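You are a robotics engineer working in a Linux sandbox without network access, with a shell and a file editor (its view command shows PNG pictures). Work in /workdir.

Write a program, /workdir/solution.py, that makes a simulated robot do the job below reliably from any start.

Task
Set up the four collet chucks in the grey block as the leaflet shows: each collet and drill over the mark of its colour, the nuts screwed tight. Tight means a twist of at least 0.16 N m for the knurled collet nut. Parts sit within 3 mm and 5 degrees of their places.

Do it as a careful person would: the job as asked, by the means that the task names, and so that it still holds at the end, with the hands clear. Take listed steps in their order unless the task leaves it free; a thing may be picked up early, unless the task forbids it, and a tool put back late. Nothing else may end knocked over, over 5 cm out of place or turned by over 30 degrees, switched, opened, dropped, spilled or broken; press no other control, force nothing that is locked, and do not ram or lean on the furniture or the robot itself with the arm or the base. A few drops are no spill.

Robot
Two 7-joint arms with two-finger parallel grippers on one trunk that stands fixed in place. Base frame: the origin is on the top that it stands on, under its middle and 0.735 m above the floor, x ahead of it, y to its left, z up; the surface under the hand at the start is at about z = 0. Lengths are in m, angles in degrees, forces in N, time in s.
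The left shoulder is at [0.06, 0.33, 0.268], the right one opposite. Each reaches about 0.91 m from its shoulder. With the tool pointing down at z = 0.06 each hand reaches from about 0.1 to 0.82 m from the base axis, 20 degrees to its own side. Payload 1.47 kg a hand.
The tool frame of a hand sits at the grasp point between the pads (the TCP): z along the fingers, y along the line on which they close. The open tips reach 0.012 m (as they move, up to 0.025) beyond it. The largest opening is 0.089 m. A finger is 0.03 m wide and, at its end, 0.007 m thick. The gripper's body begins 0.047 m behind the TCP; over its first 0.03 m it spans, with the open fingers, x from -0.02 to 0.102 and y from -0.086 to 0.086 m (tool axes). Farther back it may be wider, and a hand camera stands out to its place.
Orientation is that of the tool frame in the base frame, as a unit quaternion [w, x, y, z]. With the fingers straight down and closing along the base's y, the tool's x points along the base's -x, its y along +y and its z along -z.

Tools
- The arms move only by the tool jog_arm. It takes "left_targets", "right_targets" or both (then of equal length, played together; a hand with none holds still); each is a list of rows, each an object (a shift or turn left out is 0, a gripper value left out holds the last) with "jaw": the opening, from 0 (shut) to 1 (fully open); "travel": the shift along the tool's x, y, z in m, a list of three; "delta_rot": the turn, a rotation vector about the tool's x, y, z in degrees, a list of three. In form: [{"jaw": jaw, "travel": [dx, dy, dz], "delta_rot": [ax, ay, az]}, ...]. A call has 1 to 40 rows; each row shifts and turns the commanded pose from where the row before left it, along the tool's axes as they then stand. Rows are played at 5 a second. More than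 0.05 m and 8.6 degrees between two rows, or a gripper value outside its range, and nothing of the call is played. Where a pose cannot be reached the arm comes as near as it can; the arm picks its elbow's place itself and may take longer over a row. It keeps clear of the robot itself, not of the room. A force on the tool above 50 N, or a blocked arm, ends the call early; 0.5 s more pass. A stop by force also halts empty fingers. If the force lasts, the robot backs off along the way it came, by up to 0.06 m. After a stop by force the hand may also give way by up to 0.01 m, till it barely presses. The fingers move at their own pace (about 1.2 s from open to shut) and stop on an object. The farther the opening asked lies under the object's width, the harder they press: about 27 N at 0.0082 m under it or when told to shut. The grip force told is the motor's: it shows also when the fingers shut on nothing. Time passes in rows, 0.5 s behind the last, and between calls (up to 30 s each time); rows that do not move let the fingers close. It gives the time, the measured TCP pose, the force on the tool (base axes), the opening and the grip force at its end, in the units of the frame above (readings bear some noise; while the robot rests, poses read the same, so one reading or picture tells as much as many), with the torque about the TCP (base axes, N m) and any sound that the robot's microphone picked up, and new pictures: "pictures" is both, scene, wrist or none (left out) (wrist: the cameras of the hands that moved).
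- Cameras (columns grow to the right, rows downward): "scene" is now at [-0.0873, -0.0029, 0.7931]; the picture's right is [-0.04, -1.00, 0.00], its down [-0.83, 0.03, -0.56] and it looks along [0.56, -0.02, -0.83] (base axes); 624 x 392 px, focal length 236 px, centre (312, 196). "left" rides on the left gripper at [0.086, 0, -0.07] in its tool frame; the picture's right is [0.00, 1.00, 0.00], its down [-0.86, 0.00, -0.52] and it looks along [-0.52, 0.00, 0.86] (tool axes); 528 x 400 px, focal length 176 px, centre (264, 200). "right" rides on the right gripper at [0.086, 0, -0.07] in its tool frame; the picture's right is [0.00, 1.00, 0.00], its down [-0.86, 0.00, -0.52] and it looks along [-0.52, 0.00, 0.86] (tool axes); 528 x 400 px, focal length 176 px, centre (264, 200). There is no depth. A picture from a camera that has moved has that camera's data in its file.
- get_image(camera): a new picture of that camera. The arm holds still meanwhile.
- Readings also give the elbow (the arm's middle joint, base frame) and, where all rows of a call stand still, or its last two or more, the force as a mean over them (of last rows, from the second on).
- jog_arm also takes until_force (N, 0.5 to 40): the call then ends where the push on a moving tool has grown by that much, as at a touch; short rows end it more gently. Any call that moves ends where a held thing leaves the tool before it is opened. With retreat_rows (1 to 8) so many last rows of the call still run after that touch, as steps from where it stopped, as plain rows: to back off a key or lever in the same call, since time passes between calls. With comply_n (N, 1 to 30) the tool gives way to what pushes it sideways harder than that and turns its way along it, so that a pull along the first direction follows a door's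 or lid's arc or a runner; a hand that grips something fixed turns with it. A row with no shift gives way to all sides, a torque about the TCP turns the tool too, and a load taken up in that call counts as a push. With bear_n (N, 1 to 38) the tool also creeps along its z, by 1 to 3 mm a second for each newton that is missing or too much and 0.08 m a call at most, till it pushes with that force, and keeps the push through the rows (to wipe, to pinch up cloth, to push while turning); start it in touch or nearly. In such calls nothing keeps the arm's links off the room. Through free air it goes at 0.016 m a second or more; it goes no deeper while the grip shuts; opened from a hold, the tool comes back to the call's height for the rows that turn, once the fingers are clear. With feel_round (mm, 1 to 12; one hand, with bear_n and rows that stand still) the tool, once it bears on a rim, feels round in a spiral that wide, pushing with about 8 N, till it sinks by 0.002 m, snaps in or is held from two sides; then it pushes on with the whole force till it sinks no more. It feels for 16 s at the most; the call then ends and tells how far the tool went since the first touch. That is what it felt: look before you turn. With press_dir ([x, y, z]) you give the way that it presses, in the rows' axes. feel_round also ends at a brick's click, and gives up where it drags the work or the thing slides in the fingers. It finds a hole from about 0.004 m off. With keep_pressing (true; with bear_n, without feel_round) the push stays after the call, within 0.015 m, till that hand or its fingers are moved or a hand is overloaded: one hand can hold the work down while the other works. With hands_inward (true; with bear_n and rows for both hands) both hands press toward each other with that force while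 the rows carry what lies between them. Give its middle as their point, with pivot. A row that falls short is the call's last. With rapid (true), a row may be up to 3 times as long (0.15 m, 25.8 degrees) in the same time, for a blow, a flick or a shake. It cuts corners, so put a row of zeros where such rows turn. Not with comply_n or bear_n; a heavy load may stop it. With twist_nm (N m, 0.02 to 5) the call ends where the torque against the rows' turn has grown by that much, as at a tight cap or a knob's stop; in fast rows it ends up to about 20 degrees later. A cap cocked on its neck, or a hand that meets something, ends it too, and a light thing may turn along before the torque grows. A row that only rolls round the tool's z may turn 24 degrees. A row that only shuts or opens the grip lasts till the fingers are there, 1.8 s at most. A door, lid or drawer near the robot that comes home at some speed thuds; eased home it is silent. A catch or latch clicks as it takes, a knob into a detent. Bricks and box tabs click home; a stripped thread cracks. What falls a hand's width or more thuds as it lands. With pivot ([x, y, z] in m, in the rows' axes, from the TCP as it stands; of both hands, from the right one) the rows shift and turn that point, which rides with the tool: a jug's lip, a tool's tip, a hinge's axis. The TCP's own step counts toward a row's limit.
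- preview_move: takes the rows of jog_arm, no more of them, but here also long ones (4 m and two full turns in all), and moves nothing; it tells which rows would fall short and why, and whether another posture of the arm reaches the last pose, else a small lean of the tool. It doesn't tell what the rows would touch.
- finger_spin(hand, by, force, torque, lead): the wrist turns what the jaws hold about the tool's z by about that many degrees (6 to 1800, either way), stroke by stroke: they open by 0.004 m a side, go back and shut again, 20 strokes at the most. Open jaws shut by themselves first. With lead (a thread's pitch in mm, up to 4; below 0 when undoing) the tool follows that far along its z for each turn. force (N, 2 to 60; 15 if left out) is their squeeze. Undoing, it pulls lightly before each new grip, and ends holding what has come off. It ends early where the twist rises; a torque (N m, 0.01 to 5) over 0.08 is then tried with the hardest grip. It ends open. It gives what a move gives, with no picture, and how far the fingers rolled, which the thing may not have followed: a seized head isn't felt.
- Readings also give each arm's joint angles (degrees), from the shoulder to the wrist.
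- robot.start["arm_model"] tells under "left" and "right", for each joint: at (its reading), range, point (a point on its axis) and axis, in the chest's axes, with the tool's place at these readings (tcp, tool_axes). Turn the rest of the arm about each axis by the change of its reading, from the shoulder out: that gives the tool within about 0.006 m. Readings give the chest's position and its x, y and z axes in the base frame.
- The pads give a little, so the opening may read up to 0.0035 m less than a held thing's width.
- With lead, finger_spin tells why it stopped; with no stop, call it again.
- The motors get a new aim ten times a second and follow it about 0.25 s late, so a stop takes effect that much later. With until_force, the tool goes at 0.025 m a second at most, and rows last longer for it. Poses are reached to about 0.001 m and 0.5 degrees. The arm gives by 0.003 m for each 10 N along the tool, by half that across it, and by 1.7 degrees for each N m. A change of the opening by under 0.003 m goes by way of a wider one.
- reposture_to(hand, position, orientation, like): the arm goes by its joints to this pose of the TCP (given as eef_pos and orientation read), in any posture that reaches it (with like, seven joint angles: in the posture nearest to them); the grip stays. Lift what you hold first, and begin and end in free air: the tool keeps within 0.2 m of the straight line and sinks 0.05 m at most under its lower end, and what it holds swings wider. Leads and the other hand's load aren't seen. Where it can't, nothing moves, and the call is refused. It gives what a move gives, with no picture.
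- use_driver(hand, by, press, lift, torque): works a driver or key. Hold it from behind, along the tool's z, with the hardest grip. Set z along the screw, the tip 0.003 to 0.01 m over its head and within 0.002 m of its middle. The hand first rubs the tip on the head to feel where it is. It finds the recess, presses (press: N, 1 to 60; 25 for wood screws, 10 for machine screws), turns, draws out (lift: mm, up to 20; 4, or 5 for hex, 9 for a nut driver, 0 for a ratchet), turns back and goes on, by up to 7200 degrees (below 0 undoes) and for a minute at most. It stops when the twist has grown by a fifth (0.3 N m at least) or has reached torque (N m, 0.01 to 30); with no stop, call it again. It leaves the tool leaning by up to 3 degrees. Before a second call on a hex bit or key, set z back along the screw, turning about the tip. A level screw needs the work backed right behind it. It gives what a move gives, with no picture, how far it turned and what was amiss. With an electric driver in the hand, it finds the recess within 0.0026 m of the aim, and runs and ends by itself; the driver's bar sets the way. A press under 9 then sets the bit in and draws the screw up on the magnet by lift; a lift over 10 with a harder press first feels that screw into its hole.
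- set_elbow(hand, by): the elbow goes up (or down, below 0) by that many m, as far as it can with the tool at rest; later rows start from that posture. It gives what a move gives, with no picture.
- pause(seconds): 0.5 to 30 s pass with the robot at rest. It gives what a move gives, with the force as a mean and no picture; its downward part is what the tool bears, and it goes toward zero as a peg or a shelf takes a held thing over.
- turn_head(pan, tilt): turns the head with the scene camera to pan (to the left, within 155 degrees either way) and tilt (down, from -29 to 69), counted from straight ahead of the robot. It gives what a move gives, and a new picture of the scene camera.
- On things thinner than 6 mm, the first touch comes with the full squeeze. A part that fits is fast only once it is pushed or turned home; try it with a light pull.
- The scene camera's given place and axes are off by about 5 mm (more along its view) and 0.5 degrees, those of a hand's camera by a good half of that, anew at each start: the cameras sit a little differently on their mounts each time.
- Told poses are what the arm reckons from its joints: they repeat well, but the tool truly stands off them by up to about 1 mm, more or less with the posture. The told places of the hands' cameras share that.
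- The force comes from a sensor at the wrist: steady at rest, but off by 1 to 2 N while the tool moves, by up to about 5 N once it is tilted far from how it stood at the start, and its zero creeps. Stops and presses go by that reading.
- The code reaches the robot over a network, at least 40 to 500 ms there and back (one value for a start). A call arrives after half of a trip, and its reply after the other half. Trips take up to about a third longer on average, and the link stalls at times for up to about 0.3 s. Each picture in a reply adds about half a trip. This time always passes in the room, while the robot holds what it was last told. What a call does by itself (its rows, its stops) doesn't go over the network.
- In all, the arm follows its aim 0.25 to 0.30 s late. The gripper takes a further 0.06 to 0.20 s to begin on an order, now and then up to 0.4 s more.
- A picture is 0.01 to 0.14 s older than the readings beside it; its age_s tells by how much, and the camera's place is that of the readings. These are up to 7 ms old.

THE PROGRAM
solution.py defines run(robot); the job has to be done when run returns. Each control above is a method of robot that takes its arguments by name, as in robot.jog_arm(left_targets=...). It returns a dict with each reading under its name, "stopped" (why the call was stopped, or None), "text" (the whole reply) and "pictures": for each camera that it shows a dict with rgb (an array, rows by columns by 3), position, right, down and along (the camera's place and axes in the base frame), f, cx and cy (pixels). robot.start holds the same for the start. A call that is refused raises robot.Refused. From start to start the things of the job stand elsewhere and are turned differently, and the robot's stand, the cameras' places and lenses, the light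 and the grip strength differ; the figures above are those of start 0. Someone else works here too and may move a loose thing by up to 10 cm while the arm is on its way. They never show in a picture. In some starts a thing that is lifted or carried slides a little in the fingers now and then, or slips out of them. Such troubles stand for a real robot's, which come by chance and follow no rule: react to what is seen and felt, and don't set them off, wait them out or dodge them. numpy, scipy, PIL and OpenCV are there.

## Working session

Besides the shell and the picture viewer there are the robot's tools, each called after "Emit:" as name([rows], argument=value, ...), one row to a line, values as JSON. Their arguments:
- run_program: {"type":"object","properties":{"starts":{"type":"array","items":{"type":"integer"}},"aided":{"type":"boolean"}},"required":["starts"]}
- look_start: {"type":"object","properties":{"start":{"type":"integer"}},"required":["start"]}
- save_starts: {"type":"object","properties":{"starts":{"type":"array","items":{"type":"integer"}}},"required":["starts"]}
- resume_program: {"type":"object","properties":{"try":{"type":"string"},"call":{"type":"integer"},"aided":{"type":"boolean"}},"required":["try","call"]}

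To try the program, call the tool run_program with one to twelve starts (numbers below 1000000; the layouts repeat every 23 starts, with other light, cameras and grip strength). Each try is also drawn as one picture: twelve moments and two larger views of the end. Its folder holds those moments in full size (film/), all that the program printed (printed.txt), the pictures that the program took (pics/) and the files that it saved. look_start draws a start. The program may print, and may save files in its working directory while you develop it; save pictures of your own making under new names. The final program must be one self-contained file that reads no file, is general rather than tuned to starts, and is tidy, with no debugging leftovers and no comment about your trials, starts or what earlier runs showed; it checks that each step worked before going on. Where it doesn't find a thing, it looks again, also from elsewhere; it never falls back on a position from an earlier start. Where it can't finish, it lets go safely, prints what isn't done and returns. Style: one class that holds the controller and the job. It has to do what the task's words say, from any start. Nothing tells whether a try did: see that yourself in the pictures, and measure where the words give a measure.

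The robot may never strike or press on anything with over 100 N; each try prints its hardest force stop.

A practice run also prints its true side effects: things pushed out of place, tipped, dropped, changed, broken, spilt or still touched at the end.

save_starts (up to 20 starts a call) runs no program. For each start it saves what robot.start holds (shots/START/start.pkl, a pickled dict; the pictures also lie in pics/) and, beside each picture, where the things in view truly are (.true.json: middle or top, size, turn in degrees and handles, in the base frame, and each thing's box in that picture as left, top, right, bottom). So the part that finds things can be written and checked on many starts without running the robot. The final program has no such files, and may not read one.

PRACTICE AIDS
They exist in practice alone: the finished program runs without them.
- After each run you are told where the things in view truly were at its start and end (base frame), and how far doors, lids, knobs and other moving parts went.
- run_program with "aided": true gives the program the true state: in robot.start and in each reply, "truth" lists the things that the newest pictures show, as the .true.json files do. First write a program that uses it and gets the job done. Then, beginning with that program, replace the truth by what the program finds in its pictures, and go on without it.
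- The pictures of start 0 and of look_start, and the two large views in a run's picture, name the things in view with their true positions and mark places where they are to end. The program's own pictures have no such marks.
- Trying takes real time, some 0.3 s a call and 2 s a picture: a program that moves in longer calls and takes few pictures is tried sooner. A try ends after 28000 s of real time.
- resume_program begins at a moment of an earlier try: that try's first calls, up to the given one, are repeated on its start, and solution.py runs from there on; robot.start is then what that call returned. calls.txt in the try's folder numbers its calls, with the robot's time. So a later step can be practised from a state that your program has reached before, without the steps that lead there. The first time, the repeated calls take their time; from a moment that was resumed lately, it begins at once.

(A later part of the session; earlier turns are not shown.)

Emit:
run_program(starts=[1047,1048,1049,1050,1051,1052,1053,1054,1055,1056,1057,1058])

```text
start 1047: the program ran to its end; ended at 1324 s after 728 calls; force stops 0; side effects: none; picture: runs/062_start1047/film.png
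truly, at the start (base frame, m): collet chuck middle [0.456, -0.348, 0.048], turned 161.0 degrees; six millimetre collet middle [0.428, 0.252, 0.018], turned 96.0 degrees; six millimetre drill middle [0.318, 0.344, 0.05], turned 84.0 degrees; collet chuck middle [0.455, -0.264, 0.048], turned 111.0 degrees; eight millimetre collet middle [0.527, 0.316, 0.018], turned 60.0 degrees; eight millimetre drill middle [0.326, 0.419, 0.053], turned 84.0 degrees; collet chuck middle [0.376, -0.349, 0.048], turned -169.0 degrees; ten millimetre collet middle [0.472, 0.344, 0.018], turned 104.0 degrees; ten millimetre drill middle [0.314, 0.306, 0.056], turned 84.0 degrees; collet chuck middle [0.375, -0.265, 0.048], turned 56.0 degrees; twelve millimetre collet middle [0.427, 0.311, 0.018], turned 99.0 degrees; twelve millimetre drill middle [0.322, 0.381, 0.059], turned 84.0 degrees; knurled collet nut middle [0.47, -0.114, 0.012], turned 10.0 degrees; knurled collet nut middle [0.55, -0.054, 0.012], turned -6.0 degrees; knurled collet nut middle [0.508, 0.03, 0.012], turned 23.0 degrees; knurled collet nut middle [0.524, 0.177, 0.012], turned 34.0 degrees
truly, at the end (base frame, m): collet chuck middle [0.41, 0.003, 0.049], turned 88.0 degrees; six millimetre collet middle [0.41, -0.072, 0.088], turned 101.0 degrees; six millimetre drill middle [0.409, -0.072, 0.115], turned 161.0 degrees; collet chuck middle [0.41, 0.152, 0.049], turned 88.0 degrees; eight millimetre collet middle [0.41, 0.003, 0.088], turned 71.0 degrees; eight millimetre drill middle [0.41, 0.003, 0.118], turned 142.0 degrees; collet chuck middle [0.41, -0.073, 0.049], turned -92.0 degrees; ten millimetre collet middle [0.41, 0.078, 0.088], turned 111.0 degrees; ten millimetre drill middle [0.409, 0.078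, 0.121], turned 93.0 degrees; collet chuck middle [0.41, 0.078, 0.049], turned 88.0 degrees; twelve millimetre collet middle [0.41, 0.153, 0.088], turned 105.0 degrees; twelve millimetre drill middle [0.41, 0.152, 0.124], turned 95.0 degrees; knurled collet nut middle [0.41, -0.073, 0.094], turned 7.0 degrees; knurled collet nut middle [0.41, 0.003, 0.094], turned 62.0 degrees; knurled collet nut middle [0.41, 0.078, 0.094], turned -39.0 degrees; knurled collet nut middle [0.41, 0.152, 0.094], turned 42.0 degrees
All four chucks are set up and their nuts are tight.

start 1048: the program ran to its end; ended at 1322 s after 723 calls; force stops 0; side effects: none; picture: runs/062_start1048/film.png
truly, at the start (base frame, m): collet chuck middle [0.453, -0.356, 0.048], turned 137.0 degrees; six millimetre collet middle [0.502, 0.326, 0.018], turned 60.0 degrees; six millimetre drill middle [0.373, 0.29, 0.05], turned 86.0 degrees; collet chuck middle [0.486, -0.279, 0.048], turned 87.0 degrees; eight millimetre collet middle [0.503, 0.276, 0.018], turned 115.0 degrees; eight millimetre drill middle [0.379, 0.365, 0.053], turned 86.0 degrees; collet chuck middle [0.38, -0.324, 0.048], turned 167.0 degrees; ten millimetre collet middle [0.448, 0.438, 0.018], turned 118.0 degrees; ten millimetre drill middle [0.371, 0.252, 0.056], turned 86.0 degrees; collet chuck middle [0.413, -0.247, 0.048], turned 32.0 degrees; twelve millimetre collet middle [0.442, 0.272, 0.018], turned 77.0 degrees; twelve millimetre drill middle [0.376, 0.328, 0.059], turned 86.0 degrees; knurled collet nut middle [0.505, -0.064, 0.012], turned -16.0 degrees; knurled collet nut middle [0.54, 0.006, 0.012], turned -34.0 degrees; knurled collet nut middle [0.471, 0.036, 0.012], turned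 -7.0 degrees; knurled collet nut middle [0.53, 0.214, 0.012], turned -23.0 degrees
truly, at the end (base frame, m): collet chuck middle [0.41, -0.073, 0.049], turned 88.0 degrees; six millimetre collet middle [0.41, -0.072, 0.088], turned 105.0 degrees; six millimetre drill middle [0.41, -0.073, 0.115], turned 145.0 degrees; collet chuck middle [0.41, 0.077, 0.049], turned 88.0 degrees; eight millimetre collet middle [0.41, 0.003, 0.088], turned 125.0 degrees; eight millimetre drill middle [0.41, 0.003, 0.118], turned 130.0 degrees; collet chuck middle [0.41, 0.003, 0.049], turned 88.0 degrees; ten millimetre collet middle [0.41, 0.077, 0.088], turned 129.0 degrees; ten millimetre drill middle [0.41, 0.077, 0.121], turned 96.0 degrees; collet chuck middle [0.41, 0.153, 0.049], turned 88.0 degrees; twelve millimetre collet middle [0.411, 0.153, 0.088], turned 87.0 degrees; twelve millimetre drill middle [0.411, 0.153, 0.124], turned 96.0 degrees; knurled collet nut middle [0.41, -0.073, 0.094], turned -27.0 degrees; knurled collet nut middle [0.41, 0.003, 0.094], turned -106.0 degrees; knurled collet nut middle [0.41, 0.077, 0.094], turned -8.0 degrees; knurled collet nut middle [0.41, 0.153, 0.094], turned -14.0 degrees
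All four chucks are set up and their nuts are tight.

start 1049: the program ran to its end; ended at 1212 s after 712 calls; force stops 0; side effects: none; picture: runs/062_start1049/film.png
truly, at the start (base frame, m): collet chuck middle [0.551, -0.299, 0.048], turned 180.0 degrees; six millimetre collet middle [0.515, 0.213, 0.018], turned 126.0 degrees; six millimetre drill middle [0.352, 0.329, 0.05], turned 104.0 degrees; collet chuck middle [0.523, -0.22, 0.048], turned 130.0 degrees; eight millimetre collet middle [0.441, 0.392, 0.018], turned 89.0 degrees; eight millimetre drill middle [0.334, 0.402, 0.053], turned 104.0 degrees; collet chuck middle [0.476, -0.326, 0.048], turned -150.0 degrees; ten millimetre collet middle [0.554, 0.322, 0.018], turned 125.0 degrees; ten millimetre drill middle [0.362, 0.292, 0.056], turned 104.0 degrees; collet chuck middle [0.447, -0.247, 0.048], turned 75.0 degrees; twelve millimetre collet middle [0.452, 0.28, 0.018], turned 92.0 degrees; twelve millimetre drill middle [0.343, 0.365, 0.059], turned 104.0 degrees; knurled collet nut middle [0.531, -0.09, 0.012], turned 15.0 degrees; knurled collet nut middle [0.532, 0.004, 0.012], turned -19.0 degrees; knurled collet nut middle [0.51, 0.079, 0.012], turned 11.0 degrees; knurled collet nut middle [0.484, 0.151, 0.012], turned -2.0 degrees
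truly, at the end (base frame, m): collet chuck middle [0.41, 0.003, 0.049], turned 88.0 degrees; six millimetre collet middle [0.41, -0.072, 0.088], turned 135.0 degrees; six millimetre drill middle [0.41, -0.072, 0.115], turned 143.0 degrees; collet chuck middle [0.41, 0.153, 0.049], turned 88.0 degrees; eight millimetre collet middle [0.41, 0.003, 0.088], turned 101.0 degrees; eight millimetre drill middle [0.41, 0.003, 0.118], turned 142.0 degrees; collet chuck middle [0.41, -0.073, 0.049], turned -92.0 degrees; ten millimetre collet middle [0.41, 0.078, 0.088], turned 133.0 degrees; ten millimetre drill middle [0.41, 0.078, 0.121], turned 112.0 degrees; collet chuck middle [0.41, 0.078, 0.049], turned 88.0 degrees; twelve millimetre collet middle [0.41, 0.153, 0.088], turned 104.0 degrees; twelve millimetre drill middle [0.41, 0.153, 0.124], turned 106.0 degrees; knurled collet nut middle [0.41, -0.073, 0.094], turned 5.0 degrees; knurled collet nut middle [0.41, 0.003, 0.094], turned -90.0 degrees; knurled collet nut middle [0.41, 0.078, 0.094], turned 19.0 degrees; knurled collet nut middle [0.41, 0.153, 0.094], turned 6.0 degrees
All four chucks are set up and their nuts are tight.

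start 1050: the program ran to its end; ended at 1397 s after 751 calls; force stops 0; side effects: none; picture: runs/062_start1050/film.png
truly, at the start (base frame, m): collet chuck middle [0.409, -0.411, 0.048], turned 139.0 degrees; six millimetre collet middle [0.562, 0.12, 0.018], turned 80.0 degrees; six millimetre drill middle [0.356, 0.18, 0.05], turned 82.0 degrees; collet chuck middle [0.439, -0.333, 0.048], turned 89.0 degrees; eight millimetre collet middle [0.423, 0.324, 0.018], turned 102.0 degrees; eight millimetre drill middle [0.366, 0.255, 0.053], turned 82.0 degrees; collet chuck middle [0.334, -0.383, 0.048], turned 169.0 degrees; ten millimetre collet middle [0.55, 0.289, 0.018], turned 94.0 degrees; ten millimetre drill middle [0.35, 0.142, 0.056], turned 82.0 degrees; collet chuck middle [0.365, -0.304, 0.048], turned 34.0 degrees; twelve millimetre collet middle [0.539, 0.204, 0.018], turned 103.0 degrees; twelve millimetre drill middle [0.361, 0.217, 0.059], turned 82.0 degrees; knurled collet nut middle [0.504, -0.167, 0.012], turned -23.0 degrees; knurled collet nut middle [0.534, -0.088, 0.012], turned 25.0 degrees; knurled collet nut middle [0.547, -0.021, 0.012], turned -3.0 degrees; knurled collet nut middle [0.48, 0.132, 0.012], turned -10.0 degrees
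truly, at the end (base frame, m): collet chuck middle [0.41, -0.173, 0.049], turned 88.0 degrees; six millimetre collet middle [0.41, -0.173, 0.088], turned 90.0 degrees; six millimetre drill middle [0.41, -0.173, 0.115], turned 140.0 degrees; collet chuck middle [0.41, -0.022, 0.049], turned 88.0 degrees; eight millimetre collet middle [0.41, -0.097, 0.088], turned 109.0 degrees; eight millimetre drill middle [0.409, -0.097, 0.118], turned 140.0 degrees; collet chuck middle [0.41, -0.098, 0.049], turned 88.0 degrees; ten millimetre collet middle [0.41, -0.022, 0.088], turned 105.0 degrees; ten millimetre drill middle [0.41, -0.022, 0.121], turned 92.0 degrees; collet chuck middle [0.41, 0.053, 0.049], turned 88.0 degrees; twelve millimetre collet middle [0.41, 0.052, 0.088], turned 112.0 degrees; twelve millimetre drill middle [0.409, 0.052, 0.124], turned 91.0 degrees; knurled collet nut middle [0.41, -0.173, 0.094], turned -33.0 degrees; knurled collet nut middle [0.41, -0.098, 0.094], turned 14.0 degrees; knurled collet nut middle [0.41, -0.022, 0.094], turned 67.0 degrees; knurled collet nut middle [0.41, 0.053, 0.094], turned -61.0 degrees
The collet for the green mark: it is no longer where it was seen
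All four chucks are set up and their nuts are tight.

start 1051: the program ran to its end; ended at 1272 s after 733 calls; force stops 0; side effects: none; picture: runs/062_start1051/film.png
truly, at the start (base frame, m): collet chuck middle [0.504, -0.277, 0.048], turned 141.0 degrees; six millimetre collet middle [0.572, 0.28, 0.018], turned 70.0 degrees; six millimetre drill middle [0.345, 0.331, 0.05], turned 62.0 degrees; collet chuck middle [0.532, -0.197, 0.048], turned 91.0 degrees; eight millimetre collet middle [0.446, 0.343, 0.018], turned 115.0 degrees; eight millimetre drill middle [0.381, 0.398, 0.053], turned 62.0 degrees; collet chuck middle [0.428, -0.25, 0.048], turned 171.0 degrees; ten millimetre collet middle [0.506, 0.422, 0.018], turned 88.0 degrees; ten millimetre drill middle [0.327, 0.297, 0.056], turned 62.0 degrees; collet chuck middle [0.456, -0.171, 0.048], turned 36.0 degrees; twelve millimetre collet middle [0.455, 0.222, 0.018], turned 88.0 degrees; twelve millimetre drill middle [0.363, 0.364, 0.059], turned 62.0 degrees; knurled collet nut middle [0.57, -0.077, 0.012], turned 2.0 degrees; knurled collet nut middle [0.479, -0.059, 0.012], turned -20.0 degrees; knurled collet nut middle [0.521, 0.061, 0.012], turned -6.0 degrees; knurled collet nut middle [0.53, 0.153, 0.012], turned -30.0 degrees
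truly, at the end (base frame, m): collet chuck middle [0.41, -0.073, 0.049], turned 88.0 degrees; six millimetre collet middle [0.41, -0.072, 0.088], turned 75.0 degrees; six millimetre drill middle [0.409, -0.072, 0.115], turned 42.0 degrees; collet chuck middle [0.41, 0.078, 0.049], turned 88.0 degrees; eight millimetre collet middle [0.41, 0.003, 0.088], turned 158.0 degrees; eight millimetre drill middle [0.409, 0.003, 0.118], turned 41.0 degrees; collet chuck middle [0.41, 0.002, 0.049], turned 88.0 degrees; ten millimetre collet middle [0.41, 0.078, 0.088], turned 102.0 degrees; ten millimetre drill middle [0.41, 0.078, 0.121], turned 72.0 degrees; collet chuck middle [0.41, 0.152, 0.049], turned 88.0 degrees; twelve millimetre collet middle [0.41, 0.152, 0.088], turned 42.0 degrees; twelve millimetre drill middle [0.409, 0.152, 0.124], turned 71.0 degrees; knurled collet nut middle [0.41, -0.073, 0.094], turned 81.0 degrees; knurled collet nut middle [0.41, 0.002, 0.094], turned -31.0 degrees; knurled collet nut middle [0.41, 0.078, 0.094], turned 4.0 degrees; knurled collet nut middle [0.41, 0.152, 0.094], turned -17.0 degrees
The collet for the yellow mark: it is no longer where it was seen
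All four chucks are set up and their nuts are tight.

start 1052: the program ran to its end; ended at 1463 s after 799 calls; force stops 0; side effects: none; picture: runs/062_start1052/film.png
truly, at the start (base frame, m): collet chuck middle [0.486, -0.302, 0.048], turned -173.0 degrees; six millimetre collet middle [0.467, 0.169, 0.018], turned 76.0 degrees; six millimetre drill middle [0.345, 0.278, 0.05], turned 68.0 degrees; collet chuck middle [0.447, -0.228, 0.048], turned 137.0 degrees; eight millimetre collet middle [0.559, 0.277, 0.018], turned 71.0 degrees; eight millimetre drill middle [0.373, 0.349, 0.053], turned 68.0 degrees; collet chuck middle [0.415, -0.339, 0.048], turned -143.0 degrees; ten millimetre collet middle [0.509, 0.373, 0.018], turned 130.0 degrees; ten millimetre drill middle [0.331, 0.243, 0.056], turned 68.0 degrees; collet chuck middle [0.376, -0.264, 0.048], turned 82.0 degrees; twelve millimetre collet middle [0.482, 0.232, 0.018], turned 93.0 degrees; twelve millimetre drill middle [0.359, 0.314, 0.059], turned 68.0 degrees; knurled collet nut middle [0.535, -0.112, 0.012], turned 9.0 degrees; knurled collet nut middle [0.528, -0.035, 0.012], turned 25.0 degrees; knurled collet nut middle [0.469, 0.108, 0.012], turned 3.0 degrees; knurled collet nut middle [0.547, 0.167, 0.012], turned 14.0 degrees
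truly, at the end (base frame, m): collet chuck middle [0.41, 0.003, 0.049], turned -92.0 degrees; six millimetre collet middle [0.41, -0.073, 0.088], turned 73.0 degrees; six millimetre drill middle [0.41, -0.073, 0.115], turned 43.0 degrees; collet chuck middle [0.41, 0.152, 0.049], turned 88.0 degrees; eight millimetre collet middle [0.41, 0.002, 0.088], turned 78.0 degrees; eight millimetre drill middle [0.41, 0.002, 0.118], turned 38.0 degrees; collet chuck middle [0.41, -0.073, 0.049], turned -92.0 degrees; ten millimetre collet middle [0.41, 0.077, 0.088], turned 133.0 degrees; ten millimetre drill middle [0.411, 0.077, 0.121], turned 76.0 degrees; collet chuck middle [0.41, 0.077, 0.049], turned 88.0 degrees; twelve millimetre collet middle [0.41, 0.152, 0.088], turned 25.0 degrees; twelve millimetre drill middle [0.41, 0.152, 0.124], turned 68.0 degrees; knurled collet nut middle [0.41, -0.073, 0.094], turned 66.0 degrees; knurled collet nut middle [0.41, 0.003, 0.094], turned -47.0 degrees; knurled collet nut middle [0.41, 0.077, 0.094], turned 0.0 degrees; knurled collet nut middle [0.41, 0.152, 0.094], turned 29.0 degrees
The collet for the blue mark: stopped in row 8 (left hand): the held thing left the tool; the commanded pose is now the measured one
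The drill for the red mark: stopped in row 1 (left hand): the held thing left the tool; the commanded pose is now the measured one
The drill for the blue mark: stopped in row 7 (left hand): the held thing left the tool; the commanded pose is now the measured one
The nut for the red mark: it is no longer where it was seen
All four chucks are set up and their nuts are tight.

start 1053: the program ran to its end; ended at 1517 s after 733 calls; force stops 0; side effects: none; picture: runs/062_start1053/film.png
truly, at the start (base frame, m): collet chuck middle [0.487, -0.284, 0.048], turned -174.0 degrees; six millimetre collet middle [0.563, 0.202, 0.018], turned 65.0 degrees; six millimetre drill middle [0.325, 0.317, 0.05], turned 95.0 degrees; collet chuck middle [0.45, -0.208, 0.048], turned 136.0 degrees; eight millimetre collet middle [0.489, 0.416, 0.018], turned 102.0 degrees; eight millimetre drill middle [0.319, 0.393, 0.053], turned 95.0 degrees; collet chuck middle [0.414, -0.319, 0.048], turned -144.0 degrees; ten millimetre collet middle [0.442, 0.428, 0.018], turned 77.0 degrees; ten millimetre drill middle [0.328, 0.279, 0.056], turned 95.0 degrees; collet chuck middle [0.378, -0.243, 0.048], turned 81.0 degrees; twelve millimetre collet middle [0.437, 0.252, 0.018], turned 92.0 degrees; twelve millimetre drill middle [0.322, 0.355, 0.059], turned 95.0 degrees; knurled collet nut middle [0.555, -0.089, 0.012], turned -27.0 degrees; knurled collet nut middle [0.474, -0.049, 0.012], turned 38.0 degrees; knurled collet nut middle [0.514, 0.027, 0.012], turned 19.0 degrees; knurled collet nut middle [0.496, 0.144, 0.012], turned 15.0 degrees
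truly, at the end (base frame, m): collet chuck middle [0.41, 0.003, 0.049], turned -92.0 degrees; six millimetre collet middle [0.41, -0.073, 0.088], turned 73.0 degrees; six millimetre drill middle [0.41, -0.073, 0.115], turned 142.0 degrees; collet chuck middle [0.41, 0.152, 0.049], turned 88.0 degrees; eight millimetre collet middle [0.41, 0.003, 0.088], turned 108.0 degrees; eight millimetre drill middle [0.41, 0.003, 0.118], turned 142.0 degrees; collet chuck middle [0.41, -0.073, 0.049], turned -92.0 degrees; ten millimetre collet middle [0.41, 0.078, 0.088], turned 83.0 degrees; ten millimetre drill middle [0.41, 0.078, 0.121], turned 101.0 degrees; collet chuck middle [0.41, 0.078, 0.049], turned 88.0 degrees; twelve millimetre collet middle [0.41, 0.152, 0.088], turned 104.0 degrees; twelve millimetre drill middle [0.409, 0.152, 0.124], turned 103.0 degrees; knurled collet nut middle [0.41, -0.073, 0.094], turned 53.0 degrees; knurled collet nut middle [0.41, 0.003, 0.094], turned 25.0 degrees; knurled collet nut middle [0.41, 0.078, 0.094], turned -52.0 degrees; knurled collet nut middle [0.41, 0.152, 0.094], turned 23.0 degrees
All four chucks are set up and their nuts are tight.

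start 1054: the program ran to its end; ended at 1623 s after 784 calls; force stops 0; side effects: none; picture: runs/062_start1054/film.png
truly, at the start (base frame, m): collet chuck middle [0.524, -0.27, 0.048], turned 164.0 degrees; six millimetre collet middle [0.548, 0.27, 0.018], turned 82.0 degrees; six millimetre drill middle [0.347, 0.3, 0.05], turned 79.0 degrees; collet chuck middle [0.518, -0.186, 0.048], turned 114.0 degrees; eight millimetre collet middle [0.429, 0.413, 0.018], turned 91.0 degrees; eight millimetre drill middle [0.361, 0.375, 0.053], turned 79.0 degrees; collet chuck middle [0.444, -0.275, 0.048], turned -166.0 degrees; ten millimetre collet middle [0.57, 0.332, 0.018], turned 86.0 degrees; ten millimetre drill middle [0.34, 0.263, 0.056], turned 79.0 degrees; collet chuck middle [0.438, -0.192, 0.048], turned 59.0 degrees; twelve millimetre collet middle [0.442, 0.341, 0.018], turned 104.0 degrees; twelve millimetre drill middle [0.354, 0.337, 0.059], turned 79.0 degrees; knurled collet nut middle [0.49, -0.083, 0.012], turned -11.0 degrees; knurled collet nut middle [0.491, 0.019, 0.012], turned -1.0 degrees; knurled collet nut middle [0.5, 0.09, 0.012], turned -4.0 degrees; knurled collet nut middle [0.482, 0.207, 0.012], turned 29.0 degrees
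truly, at the end (base frame, m): collet chuck middle [0.41, 0.002, 0.049], turned -92.0 degrees; six millimetre collet middle [0.41, -0.072, 0.088], turned 90.0 degrees; six millimetre drill middle [0.41, -0.072, 0.115], turned 138.0 degrees; collet chuck middle [0.41, 0.152, 0.049], turned 89.0 degrees; eight millimetre collet middle [0.41, 0.003, 0.088], turned 105.0 degrees; eight millimetre drill middle [0.41, 0.003, 0.118], turned 138.0 degrees; collet chuck middle [0.41, -0.073, 0.049], turned -92.0 degrees; ten millimetre collet middle [0.41, 0.077, 0.088], turned 97.0 degrees; ten millimetre drill middle [0.409, 0.077, 0.121], turned 88.0 degrees; collet chuck middle [0.41, 0.077, 0.049], turned 88.0 degrees; twelve millimetre collet middle [0.41, 0.152, 0.088], turned 111.0 degrees; twelve millimetre drill middle [0.41, 0.153, 0.124], turned 67.0 degrees; knurled collet nut middle [0.41, -0.073, 0.094], turned -23.0 degrees; knurled collet nut middle [0.41, 0.002, 0.094], turned -53.0 degrees; knurled collet nut middle [0.41, 0.077, 0.094], turned 5.0 degrees; knurled collet nut middle [0.41, 0.152, 0.094], turned 37.0 degrees
The chuck for the yellow mark: stopped in row 8 (right hand): the held thing left the tool; the commanded pose is now the measured one
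The drill for the blue mark: stopped in row 7 (left hand): the held thing left the tool; the commanded pose is now the measured one
All four chucks are set up and their nuts are tight.

start 1055: the program ran to its end; ended at 1242 s after 713 calls; force stops 0; side effects: none; picture: runs/062_start1055/film.png
truly, at the start (base frame, m): collet chuck middle [0.463, -0.345, 0.048], turned 140.0 degrees; six millimetre collet middle [0.57, 0.313, 0.018], turned 73.0 degrees; six millimetre drill middle [0.299, 0.337, 0.05], turned 98.0 degrees; collet chuck middle [0.492, -0.266, 0.048], turned 90.0 degrees; eight millimetre collet middle [0.394, 0.289, 0.018], turned 73.0 degrees; eight millimetre drill middle [0.289, 0.412, 0.053], turned 98.0 degrees; collet chuck middle [0.388, -0.317, 0.048], turned 170.0 degrees; ten millimetre collet middle [0.462, 0.432, 0.018], turned 107.0 degrees; ten millimetre drill middle [0.304, 0.299, 0.056], turned 98.0 degrees; collet chuck middle [0.417, -0.239, 0.048], turned 35.0 degrees; twelve millimetre collet middle [0.533, 0.182, 0.018], turned 123.0 degrees; twelve millimetre drill middle [0.294, 0.374, 0.059], turned 98.0 degrees; knurled collet nut middle [0.519, -0.125, 0.012], turned -7.0 degrees; knurled collet nut middle [0.542, -0.034, 0.012], turned -18.0 degrees; knurled collet nut middle [0.542, 0.044, 0.012], turned 8.0 degrees; knurled collet nut middle [0.47, 0.211, 0.012], turned 8.0 degrees
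truly, at the end (base frame, m): collet chuck middle [0.41, -0.072, 0.049], turned 88.0 degrees; six millimetre collet middle [0.41, -0.072, 0.088], turned 77.0 degrees; six millimetre drill middle [0.409, -0.072, 0.115], turned 157.0 degrees; collet chuck middle [0.41, 0.078, 0.049], turned 88.0 degrees; eight millimetre collet middle [0.41, 0.002, 0.088], turned 81.0 degrees; eight millimetre drill middle [0.41, 0.002, 0.118], turned 54.0 degrees; collet chuck middle [0.41, 0.003, 0.049], turned 88.0 degrees; ten millimetre collet middle [0.41, 0.077, 0.088], turned 116.0 degrees; ten millimetre drill middle [0.41, 0.077, 0.121], turned 108.0 degrees; collet chuck middle [0.41, 0.153, 0.049], turned 89.0 degrees; twelve millimetre collet middle [0.41, 0.152, 0.088], turned 135.0 degrees; twelve millimetre drill middle [0.409, 0.152, 0.124], turned 106.0 degrees; knurled collet nut middle [0.41, -0.072, 0.094], turned -19.0 degrees; knurled collet nut middle [0.41, 0.003, 0.094], turned -89.0 degrees; knurled collet nut middle [0.41, 0.078, 0.094], turned -61.0 degrees; knurled collet nut middle [0.41, 0.153, 0.094], turned 7.0 degrees
All four chucks are set up and their nuts are tight.

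start 1056: the program ran to its end; ended at 1267 s after 741 calls; force stops 0; side effects: none; picture: runs/062_start1056/film.png
truly, at the start (base frame, m): collet chuck middle [0.497, -0.383, 0.048], turned 147.0 degrees; six millimetre collet middle [0.519, 0.137, 0.018], turned 111.0 degrees; six millimetre drill middle [0.348, 0.135, 0.05], turned 76.0 degrees; collet chuck middle [0.516, -0.301, 0.048], turned 97.0 degrees; eight millimetre collet middle [0.383, 0.306, 0.018], turned 93.0 degrees; eight millimetre drill middle [0.366, 0.209, 0.053], turned 76.0 degrees; collet chuck middle [0.419, -0.365, 0.048], turned 177.0 degrees; ten millimetre collet middle [0.443, 0.263, 0.018], turned 92.0 degrees; ten millimetre drill middle [0.338, 0.098, 0.056], turned 76.0 degrees; collet chuck middle [0.438, -0.283, 0.048], turned 42.0 degrees; twelve millimetre collet middle [0.503, 0.205, 0.018], turned 73.0 degrees; twelve millimetre drill middle [0.357, 0.172, 0.059], turned 76.0 degrees; knurled collet nut middle [0.508, -0.179, 0.012], turned 3.0 degrees; knurled collet nut middle [0.494, -0.108, 0.012], turned 0.0 degrees; knurled collet nut middle [0.556, -0.016, 0.012], turned -1.0 degrees; knurled collet nut middle [0.524, 0.056, 0.012], turned 28.0 degrees
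truly, at the end (base frame, m): collet chuck middle [0.41, -0.172, 0.049], turned 88.0 degrees; six millimetre collet middle [0.41, -0.172, 0.088], turned 120.0 degrees; six millimetre drill middle [0.409, -0.172, 0.115], turned 36.0 degrees; collet chuck middle [0.41, -0.023, 0.049], turned 88.0 degrees; eight millimetre collet middle [0.41, -0.098, 0.088], turned 105.0 degrees; eight millimetre drill middle [0.409, -0.098, 0.118], turned 135.0 degrees; collet chuck middle [0.41, -0.098, 0.049], turned 88.0 degrees; ten millimetre collet middle [0.41, -0.023, 0.088], turned 104.0 degrees; ten millimetre drill middle [0.41, -0.023, 0.121], turned 85.0 degrees; collet chuck middle [0.41, 0.052, 0.049], turned 88.0 degrees; twelve millimetre collet middle [0.41, 0.052, 0.088], turned 82.0 degrees; twelve millimetre drill middle [0.409, 0.052, 0.124], turned 85.0 degrees; knurled collet nut middle [0.41, -0.172, 0.094], turned -9.0 degrees; knurled collet nut middle [0.41, -0.098, 0.094], turned -13.0 degrees; knurled collet nut middle [0.41, -0.023, 0.094], turned 77.0 degrees; knurled collet nut middle [0.41, 0.052, 0.094], turned -43.0 degrees
All four chucks are set up and their nuts are tight.

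start 1057: the program ran to its end; ended at 1344 s after 742 calls; force stops 0; side effects: none; picture: runs/062_start1057/film.png
truly, at the start (base frame, m): collet chuck middle [0.427, -0.332, 0.048], turned 171.0 degrees; six millimetre collet middle [0.566, 0.3, 0.018], turned 89.0 degrees; six millimetre drill middle [0.328, 0.343, 0.05], turned 114.0 degrees; collet chuck middle [0.411, -0.25, 0.048], turned 121.0 degrees; eight millimetre collet middle [0.412, 0.413, 0.018], turned 83.0 degrees; eight millimetre drill middle [0.297, 0.412, 0.053], turned 114.0 degrees; collet chuck middle [0.348, -0.347, 0.048], turned -159.0 degrees; ten millimetre collet middle [0.479, 0.417, 0.018], turned 123.0 degrees; ten millimetre drill middle [0.343, 0.308, 0.056], turned 114.0 degrees; collet chuck middle [0.333, -0.265, 0.048], turned 66.0 degrees; twelve millimetre collet middle [0.44, 0.287, 0.018], turned 111.0 degrees; twelve millimetre drill middle [0.312, 0.377, 0.059], turned 114.0 degrees; knurled collet nut middle [0.524, -0.103, 0.012], turned -37.0 degrees; knurled collet nut middle [0.498, -0.021, 0.012], turned -23.0 degrees; knurled collet nut middle [0.523, 0.075, 0.012], turned 0.0 degrees; knurled collet nut middle [0.494, 0.218, 0.012], turned -15.0 degrees
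truly, at the end (base frame, m): collet chuck middle [0.41, 0.003, 0.049], turned 89.0 degrees; six millimetre collet middle [0.41, -0.072, 0.088], turned 98.0 degrees; six millimetre drill middle [0.41, -0.072, 0.115], turned 136.0 degrees; collet chuck middle [0.41, 0.153, 0.049], turned 88.0 degrees; eight millimetre collet middle [0.409, 0.003, 0.088], turned 92.0 degrees; eight millimetre drill middle [0.409, 0.003, 0.118], turned 52.0 degrees; collet chuck middle [0.41, -0.073, 0.049], turned -92.0 degrees; ten millimetre collet middle [0.41, 0.077, 0.088], turned 135.0 degrees; ten millimetre drill middle [0.409, 0.077, 0.121], turned 131.0 degrees; collet chuck middle [0.41, 0.077, 0.049], turned 88.0 degrees; twelve millimetre collet middle [0.409, 0.153, 0.088], turned 121.0 degrees; twelve millimetre drill middle [0.409, 0.153, 0.124], turned 123.0 degrees; knurled collet nut middle [0.41, -0.073, 0.094], turned -49.0 degrees; knurled collet nut middle [0.41, 0.003, 0.094], turned -98.0 degrees; knurled collet nut middle [0.41, 0.077, 0.094], turned 9.0 degrees; knurled collet nut middle [0.41, 0.153, 0.094], turned -9.0 degrees
The nut for the yellow mark: it is no longer where it was seen
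All four chucks are set up and their nuts are tight.

start 1058: the program ran to its end; ended at 1391 s after 728 calls; force stops 0; side effects: none; picture: runs/062_start1058/film.png
truly, at the start (base frame, m): collet chuck middle [0.496, -0.284, 0.048], turned -176.0 degrees; six millimetre collet middle [0.476, 0.22, 0.018], turned 105.0 degrees; six millimetre drill middle [0.377, 0.282, 0.05], turned 116.0 degrees; collet chuck middle [0.462, -0.207, 0.048], turned 134.0 degrees; eight millimetre collet middle [0.539, 0.255, 0.018], turned 128.0 degrees; eight millimetre drill middle [0.343, 0.351, 0.053], turned 116.0 degrees; collet chuck middle [0.422, -0.316, 0.048], turned -146.0 degrees; ten millimetre collet middle [0.537, 0.426, 0.018], turned 56.0 degrees; ten millimetre drill middle [0.394, 0.248, 0.056], turned 116.0 degrees; collet chuck middle [0.389, -0.24, 0.048], turned 79.0 degrees; twelve millimetre collet middle [0.536, 0.309, 0.018], turned 114.0 degrees; twelve millimetre drill middle [0.36, 0.317, 0.059], turned 116.0 degrees; knurled collet nut middle [0.538, -0.102, 0.012], turned 16.0 degrees; knurled collet nut middle [0.482, -0.032, 0.012], turned 26.0 degrees; knurled collet nut middle [0.543, 0.04, 0.012], turned -29.0 degrees; knurled collet nut middle [0.556, 0.148, 0.012], turned 22.0 degrees
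truly, at the end (base frame, m): collet chuck middle [0.41, 0.003, 0.049], turned -92.0 degrees; six millimetre collet middle [0.41, -0.073, 0.088], turned 113.0 degrees; six millimetre drill middle [0.41, -0.073, 0.115], turned 144.0 degrees; collet chuck middle [0.41, 0.152, 0.049], turned 88.0 degrees; eight millimetre collet middle [0.41, 0.002, 0.088], turned 159.0 degrees; eight millimetre drill middle [0.41, 0.002, 0.118], turned 134.0 degrees; collet chuck middle [0.41, -0.073, 0.049], turned -92.0 degrees; ten millimetre collet middle [0.41, 0.077, 0.088], turned 67.0 degrees; ten millimetre drill middle [0.41, 0.077, 0.121], turned 126.0 degrees; collet chuck middle [0.41, 0.077, 0.049], turned 88.0 degrees; twelve millimetre collet middle [0.41, 0.152, 0.088], turned 124.0 degrees; twelve millimetre drill middle [0.409, 0.152, 0.124], turned 125.0 degrees; knurled collet nut middle [0.41, -0.073, 0.094], turned 5.0 degrees; knurled collet nut middle [0.41, 0.003, 0.094], turned 14.0 degrees; knurled collet nut middle [0.41, 0.077, 0.094], turned -99.0 degrees; knurled collet nut middle [0.41, 0.152, 0.094], turned 30.0 degrees
All four chucks are set up and their nuts are tight.
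```

View /workdir/runs/062_start1052/film.png

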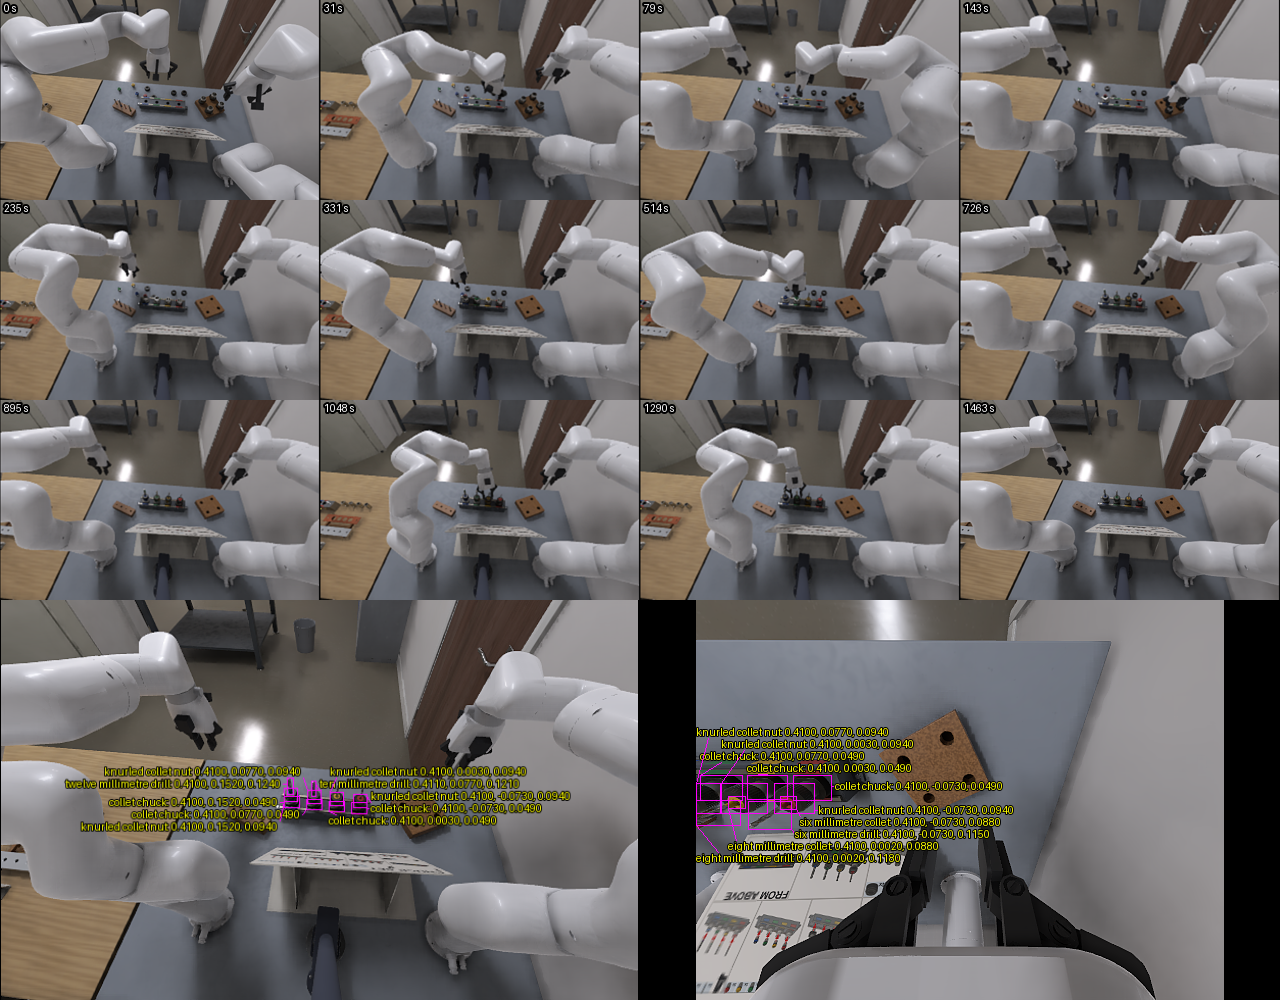

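```bash
cd /workdir && cmp solution.py cand_062.py && echo same && cp solution.py good_062.py; grep -n "^class \|^def run\|^import\|^from" solution.py; grep -n "print(" solution.py | cut -c1-150; grep -n -i "start 0\|trial \|debug\|todo\|truth" solution.py; python3 - <<'P'
import re
s=open('/workdir/solution.py').read()
print('triple blank lines:',len(re.findall(r'\n\n\n\n',s)),'double blank inside class:',[s[:m.start()].count('\n')+1 for m in re.finditer(r'\n\n\n    ',s)])
P
tail -22 solution.py
```

```text
same
8:import collections
9:import contextlib
10:import functools
11:import itertools
13:import cv2
14:import numpy as np
15:from scipy import ndimage
16:from scipy.optimize import least_squares
17:from scipy.spatial.transform import Rotation
271:class ChuckSetter:
1792:def run(robot):
1656:                print("The %s for the %s mark: %s" % (kind, colour, mishap))
1684:                print("Freeing the %s hand: %s" % (hand, mishap))
1755:                    print("The nut at the %s mark: %s" % (colour, mishap))
1775:        print("Not done: %s." % "; ".join(undone) if undone else "All four chucks are set up and their nuts are tight.")
1787:            print("Stopped: %s" % mishap)
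733:                origin, axes, mount = model(trial * slack)
triple blank lines: 0 double blank inside class: [292, 579, 822]
        undone = ["the %s at the %s mark is not set" % pair
                  for pair in itertools.product(KINDS, COLOURS) if not self.placed(*pair)]
        undone += ["the nut at the %s mark is not tight" % colour for colour in COLOURS if colour not in self.tight]
        print("Not done: %s." % "; ".join(undone) if undone else "All four chucks are set up and their nuts are tight.")

    def run(self):
        try:
            self.get_bearings()
            for _ in range(2):
                self.attempts.clear()
                for kind in KINDS:
                    self.set_all(kind)
            self.tighten_all()
            self.park_both()
        except self.mishaps as mishap:
            print("Stopped: %s" % mishap)
            self.recover()
        self.report()


def run(robot):
    ChuckSetter(robot).run()
```

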